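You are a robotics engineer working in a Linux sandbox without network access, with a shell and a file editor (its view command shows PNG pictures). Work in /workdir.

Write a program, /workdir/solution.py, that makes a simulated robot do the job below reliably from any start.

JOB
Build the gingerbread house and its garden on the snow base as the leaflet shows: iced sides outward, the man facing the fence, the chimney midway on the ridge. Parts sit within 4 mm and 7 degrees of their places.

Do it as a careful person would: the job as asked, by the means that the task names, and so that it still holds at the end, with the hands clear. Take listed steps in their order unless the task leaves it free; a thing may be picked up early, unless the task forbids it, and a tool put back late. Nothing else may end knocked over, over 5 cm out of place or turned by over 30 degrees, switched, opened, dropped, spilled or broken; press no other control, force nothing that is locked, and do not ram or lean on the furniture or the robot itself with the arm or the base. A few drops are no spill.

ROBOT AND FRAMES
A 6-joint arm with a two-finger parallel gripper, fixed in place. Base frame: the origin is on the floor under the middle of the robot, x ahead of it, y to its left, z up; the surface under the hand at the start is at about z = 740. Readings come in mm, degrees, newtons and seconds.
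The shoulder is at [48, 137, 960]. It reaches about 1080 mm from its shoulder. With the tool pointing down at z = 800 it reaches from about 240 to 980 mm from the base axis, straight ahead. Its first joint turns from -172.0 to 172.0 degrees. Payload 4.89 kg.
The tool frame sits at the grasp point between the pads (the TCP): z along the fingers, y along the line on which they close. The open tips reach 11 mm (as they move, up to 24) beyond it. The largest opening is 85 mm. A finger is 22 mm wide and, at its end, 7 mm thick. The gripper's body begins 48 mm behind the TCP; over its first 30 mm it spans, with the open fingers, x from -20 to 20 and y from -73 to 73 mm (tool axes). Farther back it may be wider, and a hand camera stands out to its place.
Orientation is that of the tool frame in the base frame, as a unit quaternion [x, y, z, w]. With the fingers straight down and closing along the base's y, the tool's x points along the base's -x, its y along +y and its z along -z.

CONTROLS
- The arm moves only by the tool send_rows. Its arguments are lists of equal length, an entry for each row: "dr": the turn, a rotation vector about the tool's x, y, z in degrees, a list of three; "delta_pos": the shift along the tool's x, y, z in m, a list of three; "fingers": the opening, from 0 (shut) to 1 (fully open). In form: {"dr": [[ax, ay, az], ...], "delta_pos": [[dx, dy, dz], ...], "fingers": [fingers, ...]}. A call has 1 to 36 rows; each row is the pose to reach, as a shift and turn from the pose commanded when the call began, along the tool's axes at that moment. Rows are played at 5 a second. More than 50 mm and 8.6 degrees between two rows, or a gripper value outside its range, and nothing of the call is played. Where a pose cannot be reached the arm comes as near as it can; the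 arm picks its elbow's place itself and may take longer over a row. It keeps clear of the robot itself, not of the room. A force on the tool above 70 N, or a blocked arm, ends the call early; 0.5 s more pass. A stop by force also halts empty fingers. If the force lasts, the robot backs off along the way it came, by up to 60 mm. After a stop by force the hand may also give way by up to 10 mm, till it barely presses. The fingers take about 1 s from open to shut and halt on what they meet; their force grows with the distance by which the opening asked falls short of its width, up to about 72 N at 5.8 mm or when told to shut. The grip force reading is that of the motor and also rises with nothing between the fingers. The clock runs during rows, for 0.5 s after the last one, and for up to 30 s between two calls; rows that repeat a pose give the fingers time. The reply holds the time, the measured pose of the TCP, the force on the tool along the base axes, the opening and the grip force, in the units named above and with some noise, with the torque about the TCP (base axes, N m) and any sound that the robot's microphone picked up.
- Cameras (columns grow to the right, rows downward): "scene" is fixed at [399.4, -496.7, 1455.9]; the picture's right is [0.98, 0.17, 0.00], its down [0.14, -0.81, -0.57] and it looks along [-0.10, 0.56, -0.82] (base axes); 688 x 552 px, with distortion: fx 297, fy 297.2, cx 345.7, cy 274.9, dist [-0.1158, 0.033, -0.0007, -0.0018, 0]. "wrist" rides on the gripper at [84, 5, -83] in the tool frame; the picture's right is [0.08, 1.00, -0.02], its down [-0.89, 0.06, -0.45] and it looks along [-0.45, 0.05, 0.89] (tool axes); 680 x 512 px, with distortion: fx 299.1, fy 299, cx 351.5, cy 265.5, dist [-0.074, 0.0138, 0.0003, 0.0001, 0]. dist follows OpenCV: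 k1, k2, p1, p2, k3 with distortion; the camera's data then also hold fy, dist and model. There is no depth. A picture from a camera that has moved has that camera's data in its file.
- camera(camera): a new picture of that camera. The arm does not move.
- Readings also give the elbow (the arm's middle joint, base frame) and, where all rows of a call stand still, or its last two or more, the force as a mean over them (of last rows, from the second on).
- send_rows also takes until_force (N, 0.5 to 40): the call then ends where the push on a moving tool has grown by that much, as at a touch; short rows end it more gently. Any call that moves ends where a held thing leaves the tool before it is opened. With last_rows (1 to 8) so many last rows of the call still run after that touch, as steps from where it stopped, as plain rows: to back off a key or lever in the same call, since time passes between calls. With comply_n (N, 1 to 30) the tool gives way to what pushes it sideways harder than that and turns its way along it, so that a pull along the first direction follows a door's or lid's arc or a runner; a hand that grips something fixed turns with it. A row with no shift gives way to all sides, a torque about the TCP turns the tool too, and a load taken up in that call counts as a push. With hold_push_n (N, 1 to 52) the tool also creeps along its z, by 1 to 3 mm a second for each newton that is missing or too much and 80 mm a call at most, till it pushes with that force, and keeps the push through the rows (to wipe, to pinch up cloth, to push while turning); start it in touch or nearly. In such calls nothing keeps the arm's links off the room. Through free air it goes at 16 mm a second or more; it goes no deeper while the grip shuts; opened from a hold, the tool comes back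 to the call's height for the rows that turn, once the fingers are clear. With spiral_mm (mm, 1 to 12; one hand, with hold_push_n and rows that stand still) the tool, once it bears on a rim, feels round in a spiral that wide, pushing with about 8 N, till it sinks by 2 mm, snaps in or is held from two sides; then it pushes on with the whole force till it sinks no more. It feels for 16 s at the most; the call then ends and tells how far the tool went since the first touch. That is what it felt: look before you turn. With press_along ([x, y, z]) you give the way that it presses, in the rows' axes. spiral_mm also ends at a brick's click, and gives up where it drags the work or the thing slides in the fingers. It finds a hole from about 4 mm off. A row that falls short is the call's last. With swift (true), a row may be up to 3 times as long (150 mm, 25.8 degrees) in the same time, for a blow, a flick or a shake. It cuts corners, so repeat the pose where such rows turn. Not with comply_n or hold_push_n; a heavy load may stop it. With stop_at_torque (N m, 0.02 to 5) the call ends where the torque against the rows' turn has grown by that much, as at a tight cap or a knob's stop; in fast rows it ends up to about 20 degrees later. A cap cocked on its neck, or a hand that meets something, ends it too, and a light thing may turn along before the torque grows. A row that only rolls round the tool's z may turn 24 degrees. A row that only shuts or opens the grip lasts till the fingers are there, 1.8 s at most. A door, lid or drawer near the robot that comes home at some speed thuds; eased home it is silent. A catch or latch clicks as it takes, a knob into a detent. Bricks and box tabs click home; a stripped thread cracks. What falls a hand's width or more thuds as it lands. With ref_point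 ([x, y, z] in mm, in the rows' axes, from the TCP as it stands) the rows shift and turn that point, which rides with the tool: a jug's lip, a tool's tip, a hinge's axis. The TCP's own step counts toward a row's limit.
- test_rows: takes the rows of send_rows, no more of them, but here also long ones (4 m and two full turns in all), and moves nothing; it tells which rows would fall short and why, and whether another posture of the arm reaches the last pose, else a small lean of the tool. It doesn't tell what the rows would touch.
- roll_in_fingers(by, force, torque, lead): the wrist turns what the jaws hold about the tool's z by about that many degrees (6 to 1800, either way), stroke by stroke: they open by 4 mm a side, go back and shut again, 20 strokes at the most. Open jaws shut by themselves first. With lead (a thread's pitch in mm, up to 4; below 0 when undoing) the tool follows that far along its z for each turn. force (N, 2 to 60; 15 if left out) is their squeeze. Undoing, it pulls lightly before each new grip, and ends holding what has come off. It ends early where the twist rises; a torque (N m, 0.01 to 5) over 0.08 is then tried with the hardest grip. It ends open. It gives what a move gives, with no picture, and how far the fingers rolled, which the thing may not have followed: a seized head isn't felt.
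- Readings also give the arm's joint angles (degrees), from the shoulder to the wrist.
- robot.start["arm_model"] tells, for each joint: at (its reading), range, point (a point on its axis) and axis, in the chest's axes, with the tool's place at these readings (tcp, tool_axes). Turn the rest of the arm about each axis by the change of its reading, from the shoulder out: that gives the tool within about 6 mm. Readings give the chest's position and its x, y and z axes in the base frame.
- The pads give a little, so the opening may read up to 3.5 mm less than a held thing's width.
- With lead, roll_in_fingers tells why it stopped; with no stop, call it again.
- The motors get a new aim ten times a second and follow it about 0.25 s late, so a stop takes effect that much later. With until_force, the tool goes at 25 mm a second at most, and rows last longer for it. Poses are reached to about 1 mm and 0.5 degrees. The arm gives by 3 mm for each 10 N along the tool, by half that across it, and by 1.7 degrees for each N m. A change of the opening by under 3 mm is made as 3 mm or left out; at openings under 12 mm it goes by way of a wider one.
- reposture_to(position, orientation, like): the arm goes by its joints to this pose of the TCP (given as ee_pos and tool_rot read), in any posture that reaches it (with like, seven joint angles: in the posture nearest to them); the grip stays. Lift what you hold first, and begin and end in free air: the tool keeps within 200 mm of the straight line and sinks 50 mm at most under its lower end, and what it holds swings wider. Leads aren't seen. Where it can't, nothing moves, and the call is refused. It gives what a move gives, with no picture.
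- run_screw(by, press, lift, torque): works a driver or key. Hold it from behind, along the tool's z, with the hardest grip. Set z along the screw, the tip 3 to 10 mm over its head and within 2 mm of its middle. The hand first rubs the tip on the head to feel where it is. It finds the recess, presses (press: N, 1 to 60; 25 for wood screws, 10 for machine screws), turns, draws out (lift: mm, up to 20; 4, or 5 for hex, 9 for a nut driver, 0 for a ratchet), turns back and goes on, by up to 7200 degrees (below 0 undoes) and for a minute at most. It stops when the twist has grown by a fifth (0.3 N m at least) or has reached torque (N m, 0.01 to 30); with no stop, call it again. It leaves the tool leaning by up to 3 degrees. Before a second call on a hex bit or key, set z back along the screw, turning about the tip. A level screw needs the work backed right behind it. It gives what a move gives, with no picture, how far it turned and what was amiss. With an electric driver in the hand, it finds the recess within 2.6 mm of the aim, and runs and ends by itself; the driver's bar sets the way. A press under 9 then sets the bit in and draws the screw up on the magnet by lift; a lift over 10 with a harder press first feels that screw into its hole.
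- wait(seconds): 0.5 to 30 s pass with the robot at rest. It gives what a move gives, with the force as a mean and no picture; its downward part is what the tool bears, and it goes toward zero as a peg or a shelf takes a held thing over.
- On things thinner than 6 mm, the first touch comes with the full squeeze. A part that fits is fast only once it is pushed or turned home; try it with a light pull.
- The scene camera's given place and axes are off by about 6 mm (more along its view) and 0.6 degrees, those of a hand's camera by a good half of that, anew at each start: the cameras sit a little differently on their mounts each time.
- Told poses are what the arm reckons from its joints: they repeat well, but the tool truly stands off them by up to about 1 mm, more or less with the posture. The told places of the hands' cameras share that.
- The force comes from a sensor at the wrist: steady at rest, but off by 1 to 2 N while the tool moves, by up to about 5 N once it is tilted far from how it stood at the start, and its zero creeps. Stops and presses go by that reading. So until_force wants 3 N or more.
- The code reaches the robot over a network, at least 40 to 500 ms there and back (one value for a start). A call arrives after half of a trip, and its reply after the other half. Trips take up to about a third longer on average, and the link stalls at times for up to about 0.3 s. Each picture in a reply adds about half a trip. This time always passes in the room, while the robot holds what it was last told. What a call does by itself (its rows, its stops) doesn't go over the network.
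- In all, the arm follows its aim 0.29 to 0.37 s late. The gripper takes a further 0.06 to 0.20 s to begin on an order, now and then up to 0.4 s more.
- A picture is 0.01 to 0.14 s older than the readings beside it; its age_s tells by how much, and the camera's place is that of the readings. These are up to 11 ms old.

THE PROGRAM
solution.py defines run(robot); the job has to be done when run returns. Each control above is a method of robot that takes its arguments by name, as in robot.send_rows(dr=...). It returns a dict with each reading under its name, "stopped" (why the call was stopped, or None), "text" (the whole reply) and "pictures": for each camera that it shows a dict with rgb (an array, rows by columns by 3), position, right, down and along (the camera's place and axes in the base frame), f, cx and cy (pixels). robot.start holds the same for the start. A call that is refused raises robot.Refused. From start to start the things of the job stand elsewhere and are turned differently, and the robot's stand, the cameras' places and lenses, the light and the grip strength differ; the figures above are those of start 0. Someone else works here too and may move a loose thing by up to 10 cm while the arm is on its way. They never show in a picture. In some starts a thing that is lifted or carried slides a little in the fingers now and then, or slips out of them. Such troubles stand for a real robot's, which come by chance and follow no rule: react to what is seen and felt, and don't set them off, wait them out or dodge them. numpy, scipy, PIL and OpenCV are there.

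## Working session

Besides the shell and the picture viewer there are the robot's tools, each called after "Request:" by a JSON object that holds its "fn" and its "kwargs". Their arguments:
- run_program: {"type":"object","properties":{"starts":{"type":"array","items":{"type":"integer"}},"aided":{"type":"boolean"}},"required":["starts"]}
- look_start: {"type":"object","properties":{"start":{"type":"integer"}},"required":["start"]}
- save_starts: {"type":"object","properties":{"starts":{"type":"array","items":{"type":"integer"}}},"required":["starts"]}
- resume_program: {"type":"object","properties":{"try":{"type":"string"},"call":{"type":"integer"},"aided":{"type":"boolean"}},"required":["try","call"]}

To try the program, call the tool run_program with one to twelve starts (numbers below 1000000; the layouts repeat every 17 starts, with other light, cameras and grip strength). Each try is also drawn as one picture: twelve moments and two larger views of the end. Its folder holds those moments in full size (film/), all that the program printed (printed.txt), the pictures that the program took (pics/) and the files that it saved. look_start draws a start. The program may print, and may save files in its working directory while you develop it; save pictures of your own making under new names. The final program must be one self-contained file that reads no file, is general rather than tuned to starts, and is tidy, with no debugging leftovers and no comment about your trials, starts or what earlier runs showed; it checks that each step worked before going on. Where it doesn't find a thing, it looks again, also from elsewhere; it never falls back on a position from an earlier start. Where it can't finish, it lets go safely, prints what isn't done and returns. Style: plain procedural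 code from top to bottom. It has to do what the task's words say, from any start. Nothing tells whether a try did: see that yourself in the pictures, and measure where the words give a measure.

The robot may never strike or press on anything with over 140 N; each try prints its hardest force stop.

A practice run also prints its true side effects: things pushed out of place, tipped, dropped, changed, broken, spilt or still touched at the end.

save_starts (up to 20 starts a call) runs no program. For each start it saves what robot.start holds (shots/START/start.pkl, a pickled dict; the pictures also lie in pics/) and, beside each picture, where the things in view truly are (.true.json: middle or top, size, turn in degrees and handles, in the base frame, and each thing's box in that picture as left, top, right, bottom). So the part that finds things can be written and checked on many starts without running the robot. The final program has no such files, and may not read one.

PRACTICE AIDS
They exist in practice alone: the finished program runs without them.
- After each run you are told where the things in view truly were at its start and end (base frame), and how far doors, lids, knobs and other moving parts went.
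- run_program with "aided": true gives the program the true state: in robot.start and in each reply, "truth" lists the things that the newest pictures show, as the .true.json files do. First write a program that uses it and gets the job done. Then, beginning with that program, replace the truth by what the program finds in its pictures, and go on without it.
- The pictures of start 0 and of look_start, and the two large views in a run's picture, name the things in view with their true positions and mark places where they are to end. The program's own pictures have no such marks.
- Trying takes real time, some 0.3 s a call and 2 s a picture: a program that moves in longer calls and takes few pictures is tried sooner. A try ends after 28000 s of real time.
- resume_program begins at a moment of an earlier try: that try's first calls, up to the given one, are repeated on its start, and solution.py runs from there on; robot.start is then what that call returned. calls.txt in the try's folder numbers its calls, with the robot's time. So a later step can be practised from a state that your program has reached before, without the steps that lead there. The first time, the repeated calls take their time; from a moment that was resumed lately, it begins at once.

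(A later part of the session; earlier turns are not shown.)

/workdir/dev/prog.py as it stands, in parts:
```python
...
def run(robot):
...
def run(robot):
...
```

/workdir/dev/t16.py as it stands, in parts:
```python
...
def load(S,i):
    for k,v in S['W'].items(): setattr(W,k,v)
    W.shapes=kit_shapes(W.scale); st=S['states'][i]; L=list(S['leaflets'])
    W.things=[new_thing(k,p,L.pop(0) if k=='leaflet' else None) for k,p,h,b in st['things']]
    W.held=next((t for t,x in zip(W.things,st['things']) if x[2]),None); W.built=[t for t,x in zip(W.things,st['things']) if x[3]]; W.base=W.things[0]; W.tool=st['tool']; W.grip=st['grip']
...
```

Request:
{"fn": "run_program", "kwargs": {"starts": [219,221,222,223,235,236,237,238], "aided": true}}

```text
start 219: the program ran to its end; ended at 1794 s after 925 calls; force stops 0; side effects: none; picture: runs/032_start219/film.png
truly, at the start (base frame, mm): snow base middle [729.0, 337.0, 754.0], turned -74.0 degrees; window gable middle [789.0, 606.0, 811.0], turned 93.0 degrees; door gable middle [829.0, 608.0, 811.0], turned 93.0 degrees; side wall middle [749.0, 604.0, 786.0], turned 93.0 degrees; roof panel middle [611.0, 593.0, 756.0], turned -99.0 degrees; lower tree half middle [868.0, 119.0, 787.0], turned -84.0 degrees; upper tree half middle [875.0, 24.0, 786.0], turned -86.0 degrees; biscuit fence middle [788.0, 113.0, 772.0], turned 94.0 degrees; cake pop middle [712.0, -77.0, 753.0], turned 67.0 degrees; side wall middle [709.0, 602.0, 786.0], turned 93.0 degrees; roof panel middle [504.0, 72.0, 756.0], turned 28.0 degrees; lower tree half middle [828.0, 116.0, 787.0], turned 94.0 degrees; upper tree half middle [835.0, 21.0, 786.0], turned -86.0 degrees; biscuit fence middle [748.0, 110.0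, 772.0], turned 94.0 degrees; cake pop middle [654.0, -21.0, 753.0], turned 101.0 degrees; gingerbread man middle [795.0, 18.0, 788.0], turned 94.0 degrees
truly, at the end (base frame, mm): snow base middle [729.0, 337.0, 754.0], turned -74.0 degrees; window gable middle [834.0, 367.0, 814.0], turned 106.0 degrees; door gable middle [721.0, 336.0, 814.0], turned -74.0 degrees; roof panel middle [766.0, 393.0, 856.0], turned -164.0 degrees; lower tree half middle [809.0, 241.0, 789.0], turned 106.0 degrees; upper tree half middle [809.0, 241.0, 807.0], turned -164.0 degrees; biscuit fence middle [608.0, 367.0, 774.0], turned 106.0 degrees; cake pop middle [669.0, 370.0, 786.0], turned 86.0 degrees; side wall middle [763.0, 404.0, 788.0], turned -164.0 degrees; roof panel middle [789.0, 310.0, 856.0], turned 16.0 degrees; lower tree half middle [747.0, 461.0, 789.0], turned -74.0 degrees; upper tree half middle [747.0, 462.0, 807.0], turned 16.0 degrees; biscuit fence middle [642.0, 249.0, 774.0], turned 106.0 degrees; cake pop middle [647.0, 424.0, 786.0], turned 13.0 degrees; gingerbread man middle [701.0, 233.0, 790.0], turned -74.0 degrees; biscuit chimney middle [778.0, 352.0, 896.0], turned -74.0 degrees
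Trying again, as there is no way to grip the window gable.
Trying again, as there is no way to grip the window gable.
Trying again, as there is no way to grip the window gable.
Trying again, as there is no way to grip the window gable.
Trying again, as there is no way to grip the window gable.
Trying again, as there is no way to grip the window gable.
Trying again, as there is no way to grip the window gable.
Trying again, as there is no way to grip the window gable.
Not in place: window gable, side wall
real 2114 cpu 236 troubles 10

start 221: the program ran to its end; ended at 2252 s after 1261 calls; force stops 0; side effects: none; picture: runs/032_start221/film.png
truly, at the start (base frame, mm): snow base middle [649.0, 362.0, 749.0], turned -162.0 degrees; window gable middle [747.0, 691.0, 799.0], turned 96.0 degrees; door gable middle [782.0, 694.0, 799.0], turned 96.0 degrees; side wall middle [712.0, 687.0, 776.0], turned 96.0 degrees; roof panel middle [487.0, 642.0, 751.0], turned -72.0 degrees; lower tree half middle [826.0, 166.0, 777.0], turned 93.0 degrees; upper tree half middle [831.0, 83.0, 776.0], turned -87.0 degrees; biscuit fence middle [756.0, 162.0, 764.0], turned 93.0 degrees; cake pop middle [760.0, -21.0, 748.0], turned -115.0 degrees; side wall middle [677.0, 684.0, 776.0], turned 96.0 degrees; roof panel middle [609.0, 110.0, 751.0], turned -73.0 degrees; lower tree half middle [791.0, 164.0, 777.0], turned 93.0 degrees; upper tree half middle [796.0, 81.0, 776.0], turned -87.0 degrees; biscuit fence middle [720.0, 160.0, 764.0], turned 93.0 degrees; cake pop middle [559.0, -102.0, 748.0], turned -122.0 degrees; gingerbread man middle [760.0, 79.0, 778.0], turned 93.0 degrees
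truly, at the end (base frame, mm): snow base middle [649.0, 362.0, 749.0], turned -162.0 degrees; window gable middle [679.0, 271.0, 801.0], turned 18.0 degrees; door gable middle [647.0, 368.0, 801.0], turned -162.0 degrees; side wall middle [618.0, 305.0, 778.0], turned -72.0 degrees; roof panel middle [628.0, 307.0, 837.0], turned -72.0 degrees; lower tree half middle [568.0, 288.0, 779.0], turned 18.0 degrees; upper tree half middle [568.0, 288.0, 795.0], turned -72.0 degrees; biscuit fence middle [567.0, 434.0, 772.0], turned -162.0 degrees; cake pop middle [675.0, 417.0, 776.0], turned 20.0 degrees; roof panel middle [699.0, 330.0, 837.0], turned 108.0 degrees; lower tree half middle [758.0, 351.0, 779.0], turned -162.0 degrees; upper tree half middle [758.0, 351.0, 795.0], turned -72.0 degrees; biscuit fence middle [671.0, 468.0, 766.0], turned -162.0 degrees; cake pop middle [720.0, 435.0, 776.0], turned 4.0 degrees; gingerbread man middle [580.0, 390.0, 774.0], turned -162.0 degrees; biscuit chimney middle [663.0, 320.0, 873.0], turned -162.0 degrees
Trying again, as the chimney did not come up.
Trying again, as there is no way to grip the side wall.
Trying again, as there is no way to grip the side wall.
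Trying again, as there is no way to grip the side wall.
Trying again, as there is no way to grip the side wall.
Trying again, as there is no way to grip the side wall.
Trying again, as there is no way to grip the side wall.
Trying again, as there is no way to grip the side wall.
Trying again, as there is no way to grip the side wall.
Not in place: side wall, man
real 2703 cpu 244 troubles 16

start 222: the program ran to its end; ended at 1243 s after 668 calls; force stops 0; side effects: house pop1 was dropped, not set down; picture: runs/032_start222/film.png
truly, at the start (base frame, mm): snow base middle [624.0, 298.0, 740.0], turned -89.0 degrees; window gable middle [774.0, 505.0, 790.0], turned 66.0 degrees; door gable middle [742.0, 519.0, 790.0], turned 66.0 degrees; side wall middle [709.0, 534.0, 768.0], turned 66.0 degrees; roof panel middle [454.0, 531.0, 741.0], turned -173.0 degrees; lower tree half middle [775.0, 94.0, 769.0], turned -89.0 degrees; upper tree half middle [778.0, 9.0, 768.0], turned -88.0 degrees; biscuit fence middle [703.0, 91.0, 755.0], turned 92.0 degrees; cake pop middle [447.0, -172.0, 738.0], turned 131.0 degrees; side wall middle [677.0, 548.0, 768.0], turned 66.0 degrees; roof panel middle [567.0, 4.0, 741.0], turned -82.0 degrees; lower tree half middle [739.0, 92.0, 769.0], turned 91.0 degrees; upper tree half middle [742.0, 8.0, 768.0], turned -88.0 degrees; biscuit fence middle [668.0, 90.0, 755.0], turned 92.0 degrees; cake pop middle [870.0, -25.0, 738.0], turned 167.0 degrees; gingerbread man middle [706.0, 7.0, 769.0], turned 92.0 degrees
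truly, at the end (base frame, mm): snow base middle [624.0, 297.0, 740.0], turned -89.0 degrees; window gable middle [721.0, 299.0, 792.0], turned 91.0 degrees; door gable middle [617.0, 298.0, 792.0], turned -90.0 degrees; side wall middle [669.0, 250.0, 770.0], turned 1.0 degrees; roof panel middle [669.0, 336.0, 829.0], turned -179.0 degrees; lower tree half middle [670.0, 196.0, 770.0], turned 90.0 degrees; upper tree half middle [670.0, 197.0, 786.0], turned 1.0 degrees; biscuit fence middle [703.0, 91.0, 755.0], turned 92.0 degrees; cake pop middle [580.0, 340.0, 768.0], turned 76.0 degrees; roof panel middle [669.0, 260.0, 829.0], turned 1.0 degrees; lower tree half middle [668.0, 399.0, 770.0], turned 91.0 degrees; upper tree half middle [669.0, 399.0, 786.0], turned 1.0 degrees; biscuit fence middle [668.0, 90.0, 755.0], turned 92.0 degrees; cake pop middle [616.0, 396.0, 755.0], turned -27.0 degrees; gingerbread man middle [706.0, 7.0, 769.0], turned 92.0 degrees; biscuit chimney middle [669.0, 298.0, 865.0], turned 91.0 degrees
Trying again, as the pop slipped out.
Trying again, as there is no way to grip the pop.
Trying again, as there is no way to grip the pop.
Trying again, as there is no way to grip the pop.
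Trying again, as there is no way to grip the pop.
Trying again, as there is no way to grip the pop.
Trying again, as there is no way to grip the pop.
Not in place: pop, man, fence, fence
real 1527 cpu 166 troubles 7

start 223: the program ran to its end; ended at 3387 s after 1596 calls; force stops 0; side effects: none; picture: runs/032_start223/film.png
truly, at the start (base frame, mm): snow base middle [586.0, 346.0, 750.0], turned -70.0 degrees; window gable middle [704.0, 642.0, 807.0], turned -82.0 degrees; door gable middle [743.0, 648.0, 807.0], turned -82.0 degrees; side wall middle [664.0, 637.0, 781.0], turned 98.0 degrees; roof panel middle [529.0, 635.0, 752.0], turned -84.0 degrees; lower tree half middle [767.0, 148.0, 782.0], turned 94.0 degrees; upper tree half middle [774.0, 54.0, 781.0], turned -86.0 degrees; biscuit fence middle [687.0, 142.0, 768.0], turned 94.0 degrees; cake pop middle [568.0, 30.0, 748.0], turned 156.0 degrees; side wall middle [625.0, 631.0, 781.0], turned 98.0 degrees; roof panel middle [424.0, 62.0, 752.0], turned -34.0 degrees; lower tree half middle [727.0, 145.0, 782.0], turned 94.0 degrees; upper tree half middle [734.0, 51.0, 781.0], turned -86.0 degrees; biscuit fence middle [647.0, 139.0, 768.0], turned 94.0 degrees; cake pop middle [546.0, -61.0, 748.0], turned 22.0 degrees; gingerbread man middle [694.0, 47.0, 783.0], turned 94.0 degrees
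truly, at the end (base frame, mm): snow base middle [586.0, 346.0, 750.0], turned -70.0 degrees; window gable middle [687.0, 384.0, 809.0], turned 110.0 degrees; door gable middle [579.0, 343.0, 809.0], turned -70.0 degrees; side wall middle [652.0, 313.0, 783.0], turned 21.0 degrees; roof panel middle [618.0, 403.0, 850.0], turned -160.0 degrees; lower tree half middle [672.0, 257.0, 784.0], turned -70.0 degrees; upper tree half middle [673.0, 257.0, 802.0], turned 20.0 degrees; biscuit fence middle [464.0, 366.0, 770.0], turned 110.0 degrees; cake pop middle [498.0, 426.0, 781.0], turned 130.0 degrees; side wall middle [615.0, 414.0, 783.0], turned -160.0 degrees; roof panel middle [648.0, 324.0, 850.0], turned 20.0 degrees; lower tree half middle [594.0, 470.0, 784.0], turned 110.0 degrees; upper tree half middle [594.0, 470.0, 802.0], turned 20.0 degrees; biscuit fence middle [506.0, 252.0, 770.0], turned 110.0 degrees; cake pop middle [519.0, 375.0, 781.0], turned 96.0 degrees; gingerbread man middle [566.0, 241.0, 786.0], turned -70.0 degrees
Trying again, as the pop slipped out.
Trying again, as the window gable is lost.
Trying again, as the window gable is lost.
Trying again, as the window gable is lost.
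Trying again, as the window gable is lost.
Trying again, as the window gable is lost.
Trying again, as the window gable is lost.
Trying again, as the side wall is lost.
Trying again, as the side wall lies otherwise than it seemed.
Trying again, as there is no way to grip the side wall.
Trying again, as there is no way to grip the side wall.
Trying again, as there is no way to grip the side wall.
Trying again, as there is no way to grip the side wall.
Trying again, as there is no way to grip the side wall.
Trying again, as there is no way to grip the side wall.
Trying again, as there is no way to grip the side wall.
Not in place: side wall
real 4219 cpu 1041 troubles 18

start 235: the program ran to its end; ended at 3369 s after 1527 calls; force stops 0; side effects: none; picture: runs/032_start235/film.png
truly, at the start (base frame, mm): snow base middle [641.0, 232.0, 742.0], turned -96.0 degrees; window gable middle [773.0, 482.0, 792.0], turned 89.0 degrees; door gable middle [808.0, 481.0, 792.0], turned 89.0 degrees; side wall middle [738.0, 483.0, 770.0], turned 89.0 degrees; roof panel middle [503.0, 500.0, 744.0], turned -163.0 degrees; lower tree half middle [762.0, -7.0, 770.0], turned 88.0 degrees; upper tree half middle [759.0, -90.0, 770.0], turned -92.0 degrees; biscuit fence middle [692.0, -5.0, 758.0], turned 88.0 degrees; cake pop middle [658.0, -262.0, 741.0], turned -6.0 degrees; side wall middle [703.0, 484.0, 770.0], turned 89.0 degrees; roof panel middle [556.0, -58.0, 744.0], turned -102.0 degrees; lower tree half middle [727.0, -6.0, 770.0], turned 88.0 degrees; upper tree half middle [724.0, -89.0, 770.0], turned -92.0 degrees; biscuit fence middle [656.0, -4.0, 758.0], turned 88.0 degrees; cake pop middle [597.0, -193.0, 741.0], turned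 -61.0 degrees; gingerbread man middle [689.0, -88.0, 771.0], turned 88.0 degrees
truly, at the end (base frame, mm): snow base middle [641.0, 232.0, 742.0], turned -96.0 degrees; window gable middle [736.0, 223.0, 794.0], turned 84.0 degrees; door gable middle [635.0, 233.0, 794.0], turned -96.0 degrees; side wall middle [681.0, 180.0, 771.0], turned -6.0 degrees; roof panel middle [690.0, 265.0, 830.0], turned 174.0 degrees; lower tree half middle [676.0, 128.0, 772.0], turned -96.0 degrees; upper tree half middle [695.0, 327.0, 788.0], turned 174.0 degrees; biscuit fence middle [553.0, 295.0, 759.0], turned 84.0 degrees; cake pop middle [601.0, 279.0, 770.0], turned 66.0 degrees; roof panel middle [681.0, 191.0, 830.0], turned -6.0 degrees; lower tree half middle [695.0, 327.0, 772.0], turned 84.0 degrees; upper tree half middle [676.0, 128.0, 788.0], turned 174.0 degrees; biscuit fence middle [542.0, 188.0, 759.0], turned 84.0 degrees; cake pop middle [602.0, 329.0, 770.0], turned -5.0 degrees; gingerbread man middle [585.0, 156.0, 773.0], turned -96.0 degrees; biscuit chimney middle [686.0, 228.0, 866.0], turned -96.0 degrees
Trying again, as the arm was stopped on its way.
Trying again, as the side wall is lost.
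Trying again, as the side wall is lost.
Trying again, as the side wall is lost.
Trying again, as the side wall is lost.
Trying again, as the side wall is lost.
Trying again, as the side wall lies otherwise than it seemed.
Trying again, as the side wall is not where it was.
Trying again, as the fingers did not get hold of the side wall.
Not in place: side wall
real 4605 cpu 1504 troubles 10

start 236: the program ran to its end; ended at 2894 s after 1473 calls; force stops 0; side effects: none; picture: runs/032_start236/film.png
truly, at the start (base frame, mm): snow base middle [729.0, 337.0, 754.0], turned -74.0 degrees; window gable middle [790.0, 606.0, 811.0], turned 93.0 degrees; door gable middle [830.0, 608.0, 811.0], turned 93.0 degrees; side wall middle [749.0, 604.0, 786.0], turned 93.0 degrees; roof panel middle [611.0, 593.0, 756.0], turned -99.0 degrees; lower tree half middle [868.0, 119.0, 787.0], turned -84.0 degrees; upper tree half middle [875.0, 24.0, 786.0], turned -86.0 degrees; biscuit fence middle [788.0, 113.0, 772.0], turned 94.0 degrees; cake pop middle [712.0, -77.0, 753.0], turned 67.0 degrees; side wall middle [709.0, 601.0, 786.0], turned 93.0 degrees; roof panel middle [504.0, 72.0, 756.0], turned 28.0 degrees; lower tree half middle [828.0, 116.0, 787.0], turned 94.0 degrees; upper tree half middle [835.0, 21.0, 786.0], turned -86.0 degrees; biscuit fence middle [748.0, 110.0, 772.0], turned 94.0 degrees; cake pop middle [654.0, -21.0, 753.0], turned 101.0 degrees; gingerbread man middle [795.0, 18.0, 788.0], turned 94.0 degrees
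truly, at the end (base frame, mm): snow base middle [725.0, 338.0, 754.0], turned -74.0 degrees; window gable middle [831.0, 368.0, 814.0], turned 106.0 degrees; door gable middle [718.0, 336.0, 814.0], turned -74.0 degrees; side wall middle [789.0, 300.0, 788.0], turned 16.0 degrees; roof panel middle [762.0, 393.0, 856.0], turned -164.0 degrees; lower tree half middle [743.0, 462.0, 789.0], turned 106.0 degrees; upper tree half middle [806.0, 241.0, 807.0], turned 15.0 degrees; biscuit fence middle [605.0, 368.0, 774.0], turned 106.0 degrees; cake pop middle [644.0, 425.0, 786.0], turned 0.0 degrees; side wall middle [759.0, 404.0, 788.0], turned -164.0 degrees; roof panel middle [786.0, 311.0, 856.0], turned 16.0 degrees; lower tree half middle [805.0, 242.0, 789.0], turned -74.0 degrees; upper tree half middle [743.0, 462.0, 807.0], turned 16.0 degrees; biscuit fence middle [638.0, 250.0, 774.0], turned 105.0 degrees; cake pop middle [664.0, 371.0, 786.0], turned 117.0 degrees; gingerbread man middle [697.0, 233.0, 790.0], turned -74.0 degrees
Trying again, as the yellow gumdrop is not where it was.
Trying again, as the side wall lies otherwise than it seemed.
Trying again, as the side wall slipped out.
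Trying again, as the side wall is lost.
Trying again, as the side wall is lost.
Trying again, as the side wall is lost.
Trying again, as the side wall is lost.
Trying again, as the side wall is lost.
Trying again, as the side wall is lost.
Not in place: side wall
real 3208 cpu 518 troubles 10

start 237: the program ran to its end; ended at 3264 s after 1591 calls; force stops 0; side effects: none; picture: runs/032_start237/film.png
truly, at the start (base frame, mm): snow base middle [757.0, -156.0, 754.0], turned -92.0 degrees; window gable middle [793.0, 97.0, 809.0], turned 93.0 degrees; door gable middle [832.0, 100.0, 809.0], turned 93.0 degrees; side wall middle [754.0, 95.0, 784.0], turned 93.0 degrees; roof panel middle [620.0, 195.0, 756.0], turned -96.0 degrees; lower tree half middle [842.0, -371.0, 785.0], turned 89.0 degrees; upper tree half middle [840.0, -463.0, 784.0], turned -91.0 degrees; biscuit fence middle [764.0, -369.0, 771.0], turned 89.0 degrees; cake pop middle [393.0, -337.0, 752.0], turned -31.0 degrees; side wall middle [715.0, 93.0, 784.0], turned 93.0 degrees; roof panel middle [603.0, -389.0, 756.0], turned -171.0 degrees; lower tree half middle [803.0, -370.0, 785.0], turned 89.0 degrees; upper tree half middle [801.0, -463.0, 784.0], turned -91.0 degrees; biscuit fence middle [725.0, -368.0, 771.0], turned 89.0 degrees; cake pop middle [942.0, -382.0, 752.0], turned -79.0 degrees; gingerbread man middle [762.0, -462.0, 787.0], turned 89.0 degrees
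truly, at the end (base frame, mm): snow base middle [757.0, -156.0, 754.0], turned -92.0 degrees; window gable middle [863.0, -160.0, 811.0], turned 88.0 degrees; door gable middle [749.0, -156.0, 811.0], turned -92.0 degrees; roof panel middle [805.0, -200.0, 852.0], turned -2.0 degrees; lower tree half middle [810.0, -47.0, 788.0], turned 88.0 degrees; upper tree half middle [802.0, -270.0, 805.0], turned -2.0 degrees; biscuit fence middle [650.0, -212.0, 773.0], turned 88.0 degrees; cake pop middle [707.0, -54.0, 785.0], turned 27.0 degrees; side wall middle [807.0, -105.0, 787.0], turned 178.0 degrees; roof panel middle [808.0, -117.0, 852.0], turned 178.0 degrees; upper tree half middle [811.0, -47.0, 805.0], turned -2.0 degrees; biscuit fence middle [654.0, -93.0, 773.0], turned 88.0 degrees; cake pop middle [709.0, -107.0, 784.0], turned 71.0 degrees; gingerbread man middle [700.0, -245.0, 789.0], turned -92.0 degrees; biscuit chimney middle [805.0, -158.0, 892.0], turned -92.0 degrees; yellow gumdrop middle [686.0, -154.0, 763.0], turned -167.0 degrees
Trying again, as the roof did not come up.
Trying again, as the window gable is lost.
Trying again, as the window gable is lost.
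Trying again, as the window gable is lost.
Trying again, as the window gable is lost.
Trying again, as the window gable is lost.
Trying again, as the window gable is lost.
Trying again, as the window gable is lost.
Trying again, as the window gable is lost.
Not in place: window gable, side wall
real 3788 cpu 795 troubles 11

start 238: the program ran to its end; ended at 1519 s after 729 calls; force stops 0; side effects: none; picture: runs/032_start238/film.png
truly, at the start (base frame, mm): snow base middle [649.0, 362.0, 749.0], turned -162.0 degrees; window gable middle [747.0, 691.0, 799.0], turned 96.0 degrees; door gable middle [782.0, 694.0, 799.0], turned 96.0 degrees; side wall middle [712.0, 687.0, 776.0], turned 96.0 degrees; roof panel middle [487.0, 642.0, 751.0], turned -72.0 degrees; lower tree half middle [826.0, 166.0, 777.0], turned 93.0 degrees; upper tree half middle [831.0, 83.0, 776.0], turned -87.0 degrees; biscuit fence middle [756.0, 162.0, 764.0], turned 93.0 degrees; cake pop middle [759.0, -20.0, 748.0], turned -115.0 degrees; side wall middle [677.0, 684.0, 776.0], turned 96.0 degrees; roof panel middle [609.0, 110.0, 751.0], turned -73.0 degrees; lower tree half middle [791.0, 164.0, 777.0], turned 93.0 degrees; upper tree half middle [796.0, 81.0, 776.0], turned -87.0 degrees; biscuit fence middle [720.0, 160.0, 764.0], turned 93.0 degrees; cake pop middle [556.0, -100.0, 748.0], turned -122.0 degrees; gingerbread man middle [760.0, 79.0, 778.0], turned 93.0 degrees
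truly, at the end (base frame, mm): snow base middle [649.0, 361.0, 749.0], turned -162.0 degrees; window gable middle [679.0, 270.0, 801.0], turned 18.0 degrees; door gable middle [647.0, 367.0, 801.0], turned -162.0 degrees; side wall middle [618.0, 303.0, 778.0], turned -72.0 degrees; roof panel middle [628.0, 306.0, 837.0], turned -72.0 degrees; lower tree half middle [569.0, 287.0, 779.0], turned -162.0 degrees; upper tree half middle [569.0, 287.0, 795.0], turned -72.0 degrees; biscuit fence middle [755.0, 162.0, 764.0], turned 93.0 degrees; cake pop middle [710.0, 428.0, 764.0], turned 116.0 degrees; roof panel middle [698.0, 330.0, 837.0], turned 108.0 degrees; lower tree half middle [758.0, 350.0, 779.0], turned -161.0 degrees; upper tree half middle [758.0, 350.0, 795.0], turned -71.0 degrees; biscuit fence middle [720.0, 160.0, 764.0], turned 94.0 degrees; cake pop middle [676.0, 416.0, 776.0], turned 34.0 degrees; gingerbread man middle [760.0, 79.0, 778.0], turned 94.0 degrees; biscuit chimney middle [663.0, 319.0, 873.0], turned 18.0 degrees
Trying again, as the fingers did not get hold of the purple gumdrop.
Trying again, as the purple gumdrop is not where it was.
Trying again, as the pop slipped out.
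Trying again, as there is no way to grip the pop.
Trying again, as there is no way to grip the pop.
Trying again, as there is no way to grip the pop.
Trying again, as there is no way to grip the pop.
Trying again, as there is no way to grip the pop.
Trying again, as there is no way to grip the pop.
Trying again, as there is no way to grip the pop.
Trying again, as there is no way to grip the pop.
Not in place: pop, man, fence, fence
real 1765 cpu 190 troubles 12
```

```bash
cd /workdir; cat dev/story.py; for s in 222 238 223; do echo "--- $s"; grep -n -B14 -A6 "pop slipped out" runs/032_start$s/log.txt | cut -c1-170 | sed 's/^[0-9]*[-:]//' ; done
```

```text
# story.py TRY [from to]: the eventful lines
import sys,glob,re
for d in sorted(glob.glob(f'/workdir/runs/{sys.argv[1]}*/log.txt')):
    print('#',d.split('/')[-2]); L=open(d).read().split('\n'); pend=None; hot=False; prev=''
    for l in L:
        w=l.split()
        if len(w)<4 or w[0][0]!='c' or not w[0][1:].isdigit(): continue
        if len(sys.argv)>2 and not int(sys.argv[2])<=int(w[0][1:])<=int(sys.argv[3]): continue
        t=' '.join(w[3:]); t=re.sub(r'\[[^\]]*\](?!/)','',t); t=re.sub(r'(?<![\d])0\.','.',t).replace('TROUBLE the','!').replace('arm was stopped on its way','stop')
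        s=f'{w[0]}{w[1]} '+' '.join(t.split())
        if w[3]=='==':
            if hot: print(s)
            else: pend=s
        elif w[3]=='placed' and hot: print(s); hot=False
        elif w[3] in('DROP','TROUBLE','fits','FOUND','FAILED','SLID','SPIRAL','upward','PROBE','DRAG') or (hot and w[3]=='icing') or 'left the tool' in l and 'row 4' not in l:
            if pend: print(pend); pend=None
            if '! stop' not in s or 'DROP' not in prev: print('  ',s[:120])
            hot=True; prev=s
--- 222
c604 p116 t1089 before T[-0.3 -0.0 -0.1]/-0
c608 p116 t1096 closing 0.80 20.00 0.70
c610 p116 t1099 closing 0.97 20.00 0.80
c612 p116 t1101 closing 1.13 19.60 1.40
c612 p116 t1101 gripped 20.54 19.60 1.40 [-0.5 0.2 0.0 0.2 0.0 0.0]
c617 p117 t1113 in hand 19.60 1.30 T[-0.8 -0.1 -0.1]/-1
c617 p117 t1113 regrip 0.73 [0.0 0.3 0.2 -1.9 -0.3 0.2] T[-0.4 0.4 -0.1]/-0
c619 p117 t1118 left [-0.9 -0.1 -0.1 0.0 -0.0 0.4] [0.3 -1.3 3.3]
c621 p117 t1121 == pop 7.95 [0.0 0.0 48.1] [4.8 36.2 98.0] [-31.6 -33.9 137.8] 20.54
c625 p119 t1131 check pop 0.46 [-0.7 0.4 0.1 0.1 0.0 0.0] (0.41 0.46 0.31)
c625 p119 t1131 before T[-0.0 -0.2 0.3]/-0
c629 p119 t1141 closing 0.80 20.00 1.00
c631 p119 t1144 closing 0.97 20.00 0.90
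c631 p119 t1144 gripped 20.54 20.00 0.90 [0.1 0.2 -0.4 0.1 -0.2 0.3]
c636 p121 t1154 TROUBLE the pop slipped out
c639 p122 t1163 REPLY  {'heard': 'thud'} [1.0 -1.2 0.6]
c658 p132 t1195 SEEK pop [574.0 391.7 777.9 0.1 0.0 -89.3] [495.6 -168.0 733.4 11.8 -80.9 13.7]
c658 p132 t1195 check base 0.65 [0.8 0.0 -0.3 -0.1 -0.0 -0.1]
c658 p132 t1195 check wall rack 0.55 [-0.3 0.1 0.5 0.0 0.0 0.2]
c658 p132 t1195 check figure rack 0.56 [-0.1 -0.1 0.4 0.3 0.2 -0.1]
c658 p132 t1195 fits (0.44 0.07 0.00 0.00 0.00 0.00 0.00 0.10)
--- 238
c622 p154 t1280 ease 9.64 [-0.1 -0.2 0.0]
c624 p154 t1282 ease 8.64 [-0.1 -0.2 0.1]
c626 p154 t1285 ease 7.64 [0.0 -0.2 0.2]
c628 p154 t1287 ease 6.64 [0.0 -0.1 0.2]
c629 p154 t1290 left [-0.1 0.0 0.9 0.2 -0.0 0.2] [-0.1 0.3 0.9]
c634 p156 t1297 check base 0.59 [0.2 -0.2 -0.1 -0.0 -0.0 -0.0]
c634 p156 t1297 placed red gumdrop 0.61 1.22 0.08 T?
c634 p156 t1297 == pop 9.41 [-0.0 0.0 48.0] [20.9 -5.1 -166.8] [-13.8 -59.1 106.0] 20.24
c639 p158 t1310 check pop 0.61 [-0.3 -1.1 0.2 -1.4 0.0 -0.2] (0.56 0.61 0.45)
c639 p158 t1310 before T[1.4 1.9 -0.6]/-0
c643 p158 t1318 closing 0.80 19.20 0.60
c645 p158 t1321 closing 0.97 19.50 0.70
c647 p158 t1324 closing 1.13 19.50 0.70
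c647 p158 t1324 gripped 20.24 19.50 0.70 [0.3 -0.5 -0.3 -0.0 -0.1 0.1]
c653 p160 t1338 TROUBLE the pop slipped out
c656 p161 t1348 REPLY  {'heard': 'thud'} [-0.6 -0.3 -0.7]
c675 p171 t1384 SEEK pop [675.1 415.5 786.8 -0.2 0.3 123.3] [784.6 -34.6 742.2 -18.5 -80.0 -21.5]
c675 p171 t1384 check base 0.63 [-0.0 0.3 0.0 -0.1 0.0 0.1]
c675 p171 t1384 check wall rack 0.56 [1.1 -0.5 0.6 0.1 0.0 -0.1]
c675 p171 t1384 check figure rack 0.57 [0.3 -0.1 0.3 0.2 -0.0 -0.3]
c675 p171 t1384 fits (0.56 0.01 0.14)
--- 223
c545 p112 t1035 closing 1.13 22.10 0.80
c545 p112 t1035 gripped 23.02 22.10 0.80 [0.1 0.1 -0.3 0.1 0.1 0.1]
c549 p113 t1045 in hand 22.10 0.50 T[-0.0 0.1 -1.9]/1
c549 p113 t1045 regrip 0.64 [1.1 0.1 1.8 -1.1 0.5 -0.3] T[-0.3 -0.3 0.3]/0
c549 p113 t1045 check base 0.52 [0.6 -0.8 -0.1 0.0 0.0 0.1]
c553 p113 t1051 ease 16.10 [0.0 0.0 0.0]
c555 p113 t1053 ease 15.10 [0.0 0.0 0.0]
c557 p113 t1056 ease 14.10 [0.0 -0.1 -0.1]
c559 p113 t1058 ease 13.10 [-0.3 0.0 -0.3]
c561 p113 t1060 ease 12.10 [-0.3 0.0 -0.2]
c563 p113 t1062 ease 11.10 [0.0 0.2 -0.1]
c565 p113 t1064 ease 10.10 [0.1 0.4 -0.2]
c567 p113 t1067 ease 9.10 [-0.0 0.2 -0.3]
c569 p113 t1069 ease 8.10 [-0.2 0.3 -0.1]
c571 p114 t1072 TROUBLE the pop slipped out
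c574 p115 t1080 REPLY  {'heard': 'thud'} [-0.5 -0.3 -0.4]
c593 p125 t1114 SEEK pop [497.5 425.8 746.8 0.2 0.1 -69.9] [553.7 -0.9 743.3 -78.9 -51.2 -91.6]
c593 p125 t1114 check base 0.64 [-0.6 0.1 0.0 0.1 -0.2 -0.0]
c593 p125 t1114 check wall rack 0.59 [-0.1 0.3 0.4 0.0 0.1 0.2]
c593 p125 t1114 check figure rack 0.56 [0.2 0.4 -0.1 0.1 0.1 0.1]
c593 p125 t1114 fits (0.68 0.02 0.27)
```

```bash
cd /workdir && cat dev/show.py | head -40; python3 - <<'E'
import pickle
for s,a,b in((222,631,640),(238,647,657),(223,563,575)):
    S=pickle.load(open(f'runs/032_start{s}/state.pkl','rb'))
    print(s,[(c,r['grip_width'],r['finger_force']) for c,k,r in S['calls'] if a<=c<=b])
E
```

```text
# show.py TRY:word:index:pic[:kind] ... overlay of the last-added thing (or kind)
from data import *
ims=[]
for a in sys.argv[1:]:
    a=a.split(':'); S=load_try(a[0]); st=[i for i,s in enumerate(S['states']) if int(s['text'].split()[0][1:])<=int(a[1])][-1]; load_state(S,st)
    T=[t for t in W.things if t.kind==a[3]] if len(a)>3 else [W.things[-1]]
    for n in eval(a[2]+','):
        p=pic(S,n); t=min(T,key=lambda t:norm(project(p,middle_of(t))-(350,220)))
        ims.append(overlay(p,[t],W.things,zoom=1.4,crop=330)); cv2.putText(ims[-1],str(n),(5,20),0,.6,(0,0,255),2)
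mont(ims,min(4,len(ims)),'/workdir/tmp/a.png')
222 [(631, 20.0, 0.9), (632, 20.0, 1.0), (633, 20.0, 0.6), (634, 20.0, 0.3), (638, 20.0, 0.3), (639, 85.2, 0.0)]
238 [(647, 19.5, 0.7), (648, 19.5, 0.7), (649, 19.5, 0.0), (650, 19.5, 0.6), (651, 19.5, 0.2), (655, 19.5, 0.9), (656, 85.2, 0.0)]
223 [(563, 22.1, 1.0), (564, 22.1, 0.9), (565, 22.1, 1.4), (566, 22.1, 1.1), (567, 22.1, 0.4), (568, 22.1, 1.0), (569, 22.1, 0.5), (570, 22.1, 0.4), (573, 22.1, 0.5), (574, 85.2, 0.0)]
```

```bash
cd /workdir/dev && python3 - <<'E'
import pickle,glob,numpy as np,collections
v=[]
for d in glob.glob('../runs/032*/state.pkl'):
    S=pickle.load(open(d,'rb'))
    v+=[r['finger_force'] for c,k,r in S['calls'] if r.get('grip_width',0)>80]
print(sorted(collections.Counter(v).items()))
E
python3 show.py "032_start222:636:119,120:pop" "032_start238:653:159:pop" "032_start223:571:113:pop"
```

```text
[(0.0, 1133), (0.1, 1130), (0.2, 157), (0.3, 2), (1.1, 1)]
```

View /workdir/tmp/a.png

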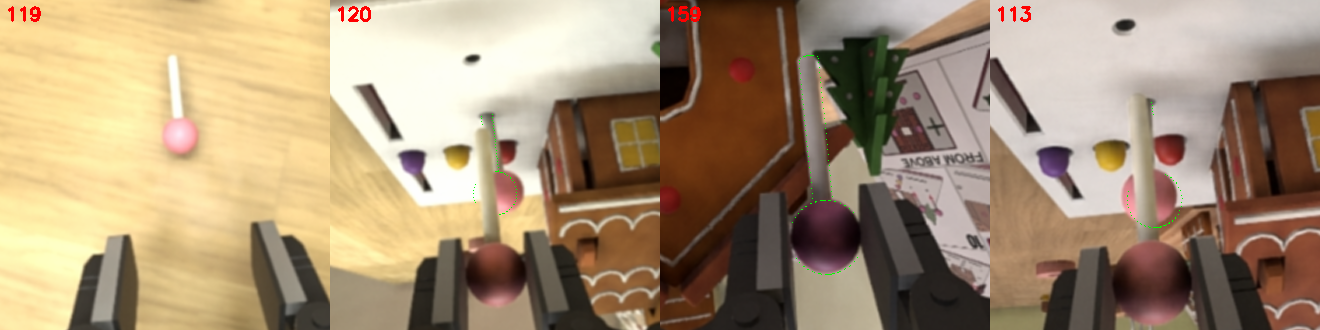

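```bash
cd /workdir; python3 - <<'E'
import glob,re,subprocess
for d in sorted(glob.glob('runs/032*/log.txt')):
    L=open(d).read().split('\n')
    ends=[i for i,l in enumerate(L) if 'placed window gable' in l and i>200]
    end=int(L[ends[0]].split()[0][1:])-1 if ends else 660
    o=subprocess.run(['python3','dev/story.py',d.split('/')[1],'0',str(end)],capture_output=True,text=True).stdout
    print('\n'.join(l for l in o.split('\n') if 'no way' not in l and l))
E
```

```text
# 032_start219
c207p88 == door gable 6.28 7.43
   c231p91 SLID -.81
c238p93 placed door gable .62 1.97 .50 T[1.3 .4 -.1]/0
c476p133 == yellow gumdrop 5.65 16.97
   c509p136 PROBE missed
c533p138 placed yellow gumdrop .91 1.07 .53 T?
c778p198 == fence 3.14 7.43
   c795p201 SLID -.14
c802p203 placed fence .43 1.19 .78 T[.1 .9 -1.0]/0
# 032_start221
c135p52 == door gable 7.89 6.48
   c163p55 SLID .56
   c166p55 SPIRAL -.37
c171p57 placed door gable .75 2.25 .57 T[.1 .1 -.9]/-0
c263p67 == chimney 2.81 23.88
   c279p69 REPLY stopped in row 2: the held thing left the tool; the commanded pose is {}
   c279p69 ! chimney did not come up
c285p70 == chimney 1.82 23.88
c312p75 placed chimney .68 1.70 .48 T?
c312p75 == lower tree 2.32 5.55
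   c333p78 SLID -.14
c340p80 placed lower tree .62 1.89 .32 T[.6 -.2 -1.5]/-0
c639p120 == man 1.63 6.48
   c666p123 SLID -.06
   c669p123 SPIRAL -8.75
c674p125 placed man .46 10.12 25.16 T[-9.3 .2 2.1]/25
   c683p129 TROUBLE not seen home
   c703p139 fits (.29 -.21 .12 -.11 .00 .00 .09 .54 -.04 -.05 .04 .45)
   c711p143 FOUND man .54 T[-.3 .3 -1.2]/0
   c715p145 icing man 3.00
c715p145 == man 3.70 6.48
c773p150 placed man .25 18.52 21.20 T[-23.8 .3 -6.9]/65
   c782p154 TROUBLE not seen home
   c802p164 fits (-.42 -.11 .09 .00 .00 .00 .23 -.31 -.06 .05 .05 .07)
   c810p168 FOUND man .23 T[-16.0 -.5 -3.7]/42
   c814p170 icing man .00
c814p170 == man 3.54 6.48
   c837p173 SLID 7.99
c844p175 placed man .25 21.62 14.76 T[-24.1 1.1 -6.9]/65
   c853p179 TROUBLE not seen home
   c873p189 fits (-.40 -.11 .11 .00 .00 .00 .22 -.28 -.05 -.06 .50 -.05)
   c881p193 FOUND man .50 T[-.5 .3 -.3]/0
   c885p195 icing man 2.00
c885p195 == man 15.65 6.48
   c916p198 SLID -1.42
   c919p198 SPIRAL .72
c924p200 placed man .28 13.86 24.63 T[23.8 .4 -7.2]/65
   c933p204 TROUBLE not seen home
   c953p214 fits (.25 .22 .15 -.00 .00 .00 .09 .21 -.04 -.05 .27 -.05)
   c961p218 FOUND man .27 T[-.4 -.4 -.6]/1
   c965p220 icing man -3.00
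c965p220 == man 4.06 6.48
   c982p223 SLID 1.95
   c985p223 SPIRAL .52
c990p225 placed man .31 1.91 .73 T[-24.1 .5 -6.7]/65
c999p229 == fence 2.77 6.48
   c1030p232 SLID 2.73
c1037p234 placed fence .51 4.15 6.58 T[2.0 -1.7 3.8]/9
   c1046p238 TROUBLE not seen home
   c1066p248 fits (.13 -.00 -.00 .00 .00 .00 -.00 .58 .49 .06 -.09 -.05)
   c1074p252 FOUND fence .58 T[-.5 -.3 .7]/0
c1074p252 == fence 2.80 6.48
c1104p257 placed fence .49 1.90 .49 T[.1 -1.8 -1.3]/-0
c1104p257 == fence 3.02 6.48
   c1122p260 SLID 1.47
   c1125p260 SPIRAL -.35
c1130p262 placed fence .58 2.29 .87 T[-.7 -.0 4.9]/12
# 032_start222
c316p79 == lower tree 1.59 5.63
   c350p82 SLID -.55
c357p84 placed lower tree .64 1.85 1.18 T[-1.2 .6 -1.0]/-0
c621p117 == pop 7.95 20.54
   c636p121 ! pop slipped out
   c658p132 fits (.44 .07 .00 .00 .00 .00 .00 .10)
# 032_start223
c291p75 == lower tree 1.69 6.31
   c311p78 SLID -.80
c318p80 placed lower tree .52 2.03 .97 T[.1 .1 -1.0]/-0
c533p110 == pop 7.36 23.02
   c571p114 ! pop slipped out
   c593p125 fits (.68 .02 .27)
   c601p129 FOUND pop .68 T[-.0 .1 .0]/-1
c601p129 == PARK pop None 7.90 23.02
c618p132 == pop 7.10 23.02
c658p137 placed pop .72 1.16 .86 T[-.5 -.6 -.1]/-0
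c678p142 == fence 3.05 7.37
   c694p145 SLID 1.48
   c697p145 SPIRAL -2.31
c702p147 placed fence .49 12.56 18.43 T[.4 .7 .5]/-0
# 032_start235
c244p68 == chimney 1.83 23.94
   c262p70 REPLY stopped in row 9: the held thing left the tool; the commanded pose is {'heard': 'thud'}
   c262p70 ! stop
   c283p80 fits (.57 .02 .05)
   c291p84 FOUND chimney .57 T?
c291p84 == chimney 14.09 23.94
c315p89 placed chimney .54 .65 .19 T?
c335p94 == lower tree 1.58 5.57
   c363p97 SLID .29
c370p99 placed lower tree .33 1.25 .13 T[.1 -.5 -1.6]/-0
c659p142 == man 1.63 6.50
   c678p145 SLID .91
c685p147 placed man .39 .75 .48 T[-.7 .7 -1.5]/-0
# 032_start236
c423p105 == yellow gumdrop 5.63 17.00
   c428p107 ! yellow gumdrop is not where it was
   c449p117 fits (.53 .38 .12 .09 .00 -.00 .00 .00)
   c457p121 FOUND yellow gumdrop .53 T?
c457p121 == yellow gumdrop 5.61 17.00
c500p126 placed yellow gumdrop .76 .40 .64 T?
# 032_start237
c198p58 == roof 2.79 22.71
   c212p60 REPLY stopped in row 1: the held thing left the tool; the commanded pose is {}
   c212p60 ! roof did not come up
   c233p70 fits (.63 .70 .27 .64 .18 .11 .10)
   c241p74 FOUND roof .70 T[.2 .6 1.0]/-0
c241p74 == roof 2.80 22.71
c282p79 placed roof .79 1.54 .40 T[.2 -.4 -.5]/-0
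# 032_start238
c122p49 == side wall 4.28 6.48
   c151p58 TROUBLE not seen home
   c171p68 fits (.31 .28 .20 .03 .00 -.00 .17 .57 .52 -.48 -.02 .06)
   c179p72 FOUND side wall .57 T[.3 .4 1.7]/0
   c183p74 icing side wall 3.00
   c183p74 upward .76 1.00
c183p74 == side wall 2.31 6.48
c205p79 placed side wall .60 1.79 .84 T[-.8 1.4 -.5]/-0
c441p123 == purple gumdrop 3.64 14.80
   c480p125 ! fingers did not get hold of the purple gumdrop
c480p125 == purple gumdrop 3.64 14.80
   c484p127 ! purple gumdrop is not where it was
   c505p137 fits (.91 .21 .17 .09 .05 .05 .01 .02)
   c513p141 FOUND purple gumdrop .91 T?
c513p141 == purple gumdrop 3.64 14.80
c552p146 placed purple gumdrop .72 1.16 .16 T?
c634p156 == pop 9.41 20.24
   c653p160 ! pop slipped out
```

```bash
cd /workdir && awk '{c=substr($1,2)+0} (c>=639&&c<=674)||(c>=1104&&c<=1130)||(c>=999&&c<=1037)' runs/032_start221/log.txt | grep -v closing | cut -c1-150 | cut -d' ' -f1,2,4-; cd dev; python3 show.py "032_start221:674:121,122,123,124:man" "032_start221:1130:258,259,260,261:fence"
```

```text
c639 p120 check base 0.54 [0.4 -0.0 -0.3 0.0 0.0 -0.1]
c639 p120 placed pop 0.64 2.00 1.71 T[-0.8 1.5 -0.5]/2
c639 p120 == man 1.63 [0.0 0.0 37.2] [-0.1 -0.3 82.2] [0.0 0.1 7.2] 6.48
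c644 p122 check figure rack 0.51 [0.2 0.2 0.0 0.1 0.1 0.0]
c644 p122 check man 0.52 [-0.2 0.0 0.2 -0.0 0.0 -0.2]
c644 p122 before T[0.6 0.6 -0.5]/-0
c658 p122 gripped 6.48 6.30 2.30 [-0.1 -0.2 -0.8 -0.0 -0.2 -0.1]
c662 p123 in hand 6.30 1.60 T[0.8 0.3 0.2]/-0
c662 p123 check base 0.49 [0.9 0.2 -0.1 -0.0 -0.0 0.1]
c664 p123 left [-0.2 0.0 9.0 0.0 -0.1 -0.1] [0.2 -0.7 1.0]
c666 p123 left [0.1 -0.0 -1.1 0.0 -0.1 -0.1] [-0.4 -0.1 0.4]
c666 p123 SLID -0.06
c668 p123 left [-0.2 0.2 6.0 0.0 -0.1 0.3] [-0.1 -0.8 0.6]
c669 p123 REPLY stopped in row 5: it sank and bears again, or is held from two sides;  {'the tool went since the first touch': [1.2, 0.6, -13.4]
c669 p123 SPIRAL -8.75
c674 p125 check base 0.45 [0.2 0.0 -0.2 0.0 0.0 -0.1]
c674 p125 placed man 0.46 10.12 25.16 T[-9.3 0.2 2.1]/25
c999 p229 check base 0.58 [-0.1 0.1 -0.1 0.0 -0.0 0.1]
c999 p229 placed man 0.29 1.72 0.75 T[-24.1 0.3 -6.5]/65
c999 p229 == fence 2.77 [0.0 0.0 22.2] [0.1 -0.1 88.8] [0.1 -0.2 9.4] 6.48
c1000 p229 REPLY  {'hardest press of base, trunk or arm so far': '76 N'} [0.4 0.8 1.7]
c1001 p229 REPLY  {'hardest press of base, trunk or arm so far': '76 N'} [0.4 0.7 1.7]
c1003 p230 REPLY  {'hardest press of base, trunk or arm so far': '76 N'} [0.3 0.1 1.5]
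c1004 p231 check figure rack 0.51 [-0.5 -0.5 0.2 -0.1 0.0 0.0]
c1004 p231 check fence 0.47 [0.2 0.1 0.1 -0.0 0.0 0.1]
c1004 p231 before T[-0.3 -0.6 -0.7]/-0
c1005 p231 REPLY  {'hardest press of base, trunk or arm so far': '76 N'} [0.1 -0.4 1.0]
c1006 p231 REPLY  {'hardest press of base, trunk or arm so far': '76 N'} [-0.1 -0.3 0.8]
c1007 p231 REPLY  {'hardest press of base, trunk or arm so far': '76 N'} [0.4 -0.4 1.0]
c1008 p231 REPLY  {'hardest press of base, trunk or arm so far': '76 N'} [0.2 -0.1 1.0]
c1009 p231 REPLY  {'hardest press of base, trunk or arm so far': '76 N'} [0.1 0.1 0.8]
c1010 p231 REPLY  {'hardest press of base, trunk or arm so far': '76 N'} [0.2 0.0 3.6]
c1011 p231 REPLY  {'hardest press of base, trunk or arm so far': '76 N'} [0.3 0.0 0.3]
c1012 p231 REPLY  {'hardest press of base, trunk or arm so far': '76 N'} [0.1 0.1 0.5]
c1013 p231 REPLY  {'hardest press of base, trunk or arm so far': '76 N'} [0.2 -0.2 0.4]
c1014 p231 REPLY  {'hardest press of base, trunk or arm so far': '76 N'} [0.4 0.0 2.9]
c1015 p231 REPLY  {'hardest press of base, trunk or arm so far': '76 N'} [0.2 -0.2 0.3]
c1016 p231 REPLY  {'hardest press of base, trunk or arm so far': '76 N'} [0.3 -0.5 0.7]
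c1017 p231 REPLY  {'hardest press of base, trunk or arm so far': '76 N'} [-0.2 -0.9 0.5]
c1018 p231 REPLY  {'hardest press of base, trunk or arm so far': '76 N'} [0.0 -0.8 3.2]
c1019 p231 REPLY  {'hardest press of base, trunk or arm so far': '76 N'} [-0.1 -0.4 0.7]
c1020 p231 REPLY  {'hardest press of base, trunk or arm so far': '76 N'} [0.1 -0.4 0.5]
c1021 p231 REPLY  {'hardest press of base, trunk or arm so far': '76 N'} [0.3 -0.5 0.8]
c1022 p231 REPLY  {'hardest press of base, trunk or arm so far': '76 N'} [-0.2 -1.1 3.0]
c1022 p231 gripped 6.48 6.30 2.20 [-0.7 0.1 -1.1 -0.0 -0.3 0.2]
c1023 p231 REPLY  {'hardest press of base, trunk or arm so far': '76 N'} [0.4 -0.3 0.1]
c1024 p231 REPLY  {'hardest press of base, trunk or arm so far': '76 N'} [0.1 0.2 0.3]
c1025 p231 REPLY  {'hardest press of base, trunk or arm so far': '76 N'} [-0.1 -0.3 0.5]
c1026 p232 in hand 6.30 2.20 T[-0.3 -0.1 -0.2]/-0
c1026 p232 check base 0.33 [1.2 0.2 0.0 0.0 -0.0 -0.1]
c1027 p232 REPLY  {'hardest press of base, trunk or arm so far': '76 N'} [0.1 -0.2 0.8]
c1028 p232 REPLY stopped in row 22: the force on the tool changed by as much as was ask {'hardest press of base, trunk or arm so far': '76 N'} [
c1028 p232 left [0.7 -0.1 5.7 -0.2 0.1 -0.1] [-0.3 -0.1 0.9]
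c1029 p232 REPLY  {'hardest press of base, trunk or arm so far': '76 N'} [-0.3 0.0 0.5]
c1030 p232 REPLY stopped in row 9: the force on the tool changed by as much as was aske {'hardest press of base, trunk or arm so far': '76 N'} [
c1030 p232 left [-0.6 0.7 1.7 0.2 -0.2 -0.1] [-0.2 -0.3 1.0]
c1030 p232 SLID 2.73
c1031 p232 REPLY  {'hardest press of base, trunk or arm so far': '76 N'} [-0.1 -1.0 0.7]
c1032 p232 REPLY stopped in row 15: the force on the tool changed by as much as was ask {'hardest press of base, trunk or arm so far': '76 N'} [
c1032 p232 left [1.0 -0.4 1.7 -0.3 -0.0 0.0] [-0.3 0.2 0.3]
c1033 p232 REPLY  {'hardest press of base, trunk or arm so far': '76 N'} [0.2 0.5 0.4]
c1034 p232 REPLY  {'hardest press of base, trunk or arm so far': '76 N'} [-0.2 0.6 0.7]
c1036 p233 REPLY  {'hardest press of base, trunk or arm so far': '76 N'} [0.2 -0.6 -0.3]
c1037 p234 check base 0.47 [-1.1 -1.4 0.4 -0.0 0.0 0.0]
c1037 p234 placed fence 0.51 4.15 6.58 T[2.0 -1.7 3.8]/9
c1104 p257 check base 0.46 [0.2 -1.4 0.2 -0.0 0.0 0.1]
c1104 p257 placed fence 0.49 1.90 0.49 T[0.1 -1.8 -1.3]/-0
c1104 p257 == fence 3.02 [0.0 0.0 22.2] [-0.0 -0.1 87.4] [0.0 -0.0 11.0] 6.48
c1105 p257 REPLY  {'hardest press of base, trunk or arm so far': '76 N'} [0.4 1.0 1.9]
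c1107 p258 REPLY  {'hardest press of base, trunk or arm so far': '76 N'} [-0.4 -0.2 0.8]
c1108 p259 check figure rack 0.52 [1.1 -2.5 -0.2 -0.2 -0.2 -1.6]
c1108 p259 check fence 0.45 [0.6 0.0 0.1 -0.0 -0.0 -0.1]
c1108 p259 before T[-0.5 0.2 -0.6]/-0
c1109 p259 REPLY  {'hardest press of base, trunk or arm so far': '76 N'} [-0.2 -0.4 0.4]
c1110 p259 REPLY  {'hardest press of base, trunk or arm so far': '76 N'} [-0.2 -0.1 1.2]
c1111 p259 REPLY  {'hardest press of base, trunk or arm so far': '76 N'} [0.0 -0.6 1.1]
c1112 p259 REPLY  {'hardest press of base, trunk or arm so far': '76 N'} [0.5 -0.5 1.1]
c1113 p259 REPLY  {'hardest press of base, trunk or arm so far': '76 N'} [0.4 -0.2 1.1]
c1114 p259 REPLY  {'hardest press of base, trunk or arm so far': '76 N'} [0.2 -0.5 3.5]
c1114 p259 gripped 6.48 6.30 2.90 [-0.2 -0.3 -0.7 -0.0 0.3 -0.0]
c1115 p259 REPLY  {'hardest press of base, trunk or arm so far': '76 N'} [-0.3 0.1 -0.2]
c1116 p259 REPLY  {'hardest press of base, trunk or arm so far': '76 N'} [0.3 -0.4 0.4]
c1117 p259 REPLY  {'hardest press of base, trunk or arm so far': '76 N'} [0.1 -0.5 0.8]
c1118 p260 in hand 6.30 2.40 T[-0.8 -0.3 0.2]/-0
c1118 p260 check base 0.43 [1.1 1.3 0.2 -0.0 0.0 0.0]
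c1119 p260 REPLY  {'hardest press of base, trunk or arm so far': '76 N'} [0.1 -0.2 0.4]
c1120 p260 REPLY stopped in row 22: the force on the tool changed by as much as was ask {'hardest press of base, trunk or arm so far': '76 N'} [
c1120 p260 left [1.0 0.6 7.1 0.2 -0.1 -0.2] [0.4 -0.2 0.8]
c1121 p260 REPLY  {'hardest press of base, trunk or arm so far': '76 N'} [0.1 -0.3 1.0]
c1122 p260 REPLY stopped in row 11: the force on the tool changed by as much as was ask {'hardest press of base, trunk or arm so far': '76 N'} [
c1122 p260 left [-0.5 -0.6 0.5 -0.2 -0.0 0.2] [-0.1 -0.5 0.4]
c1122 p260 SLID 1.47
c1123 p260 REPLY  {'hardest press of base, trunk or arm so far': '76 N'} [0.3 -0.4 0.7]
c1124 p260 REPLY stopped in row 15: the force on the tool changed by as much as was ask {'hardest press of base, trunk or arm so far': '76 N'} [
c1124 p260 left [0.5 0.6 3.4 0.2 -0.1 -0.2] [0.6 -0.5 0.3]
c1125 p260 REPLY stopped in row 5: it sank and bears again, or is held from two sides;  {'the tool went since the first touch': [-2.3, 1.2, -2.1
c1125 p260 SPIRAL -0.35
c1126 p260 REPLY  {'hardest press of base, trunk or arm so far': '76 N'} [0.6 -0.2 0.0]
c1127 p260 REPLY  {'hardest press of base, trunk or arm so far': '76 N'} [0.2 0.5 0.3]
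c1129 p261 REPLY  {'hardest press of base, trunk or arm so far': '76 N'} [-0.3 0.1 0.3]
c1130 p262 check base 0.40 [0.0 0.4 -0.3 -0.0 0.0 0.1]
c1130 p262 placed fence 0.58 2.29 0.87 T[-0.7 -0.0 4.9]/12
```

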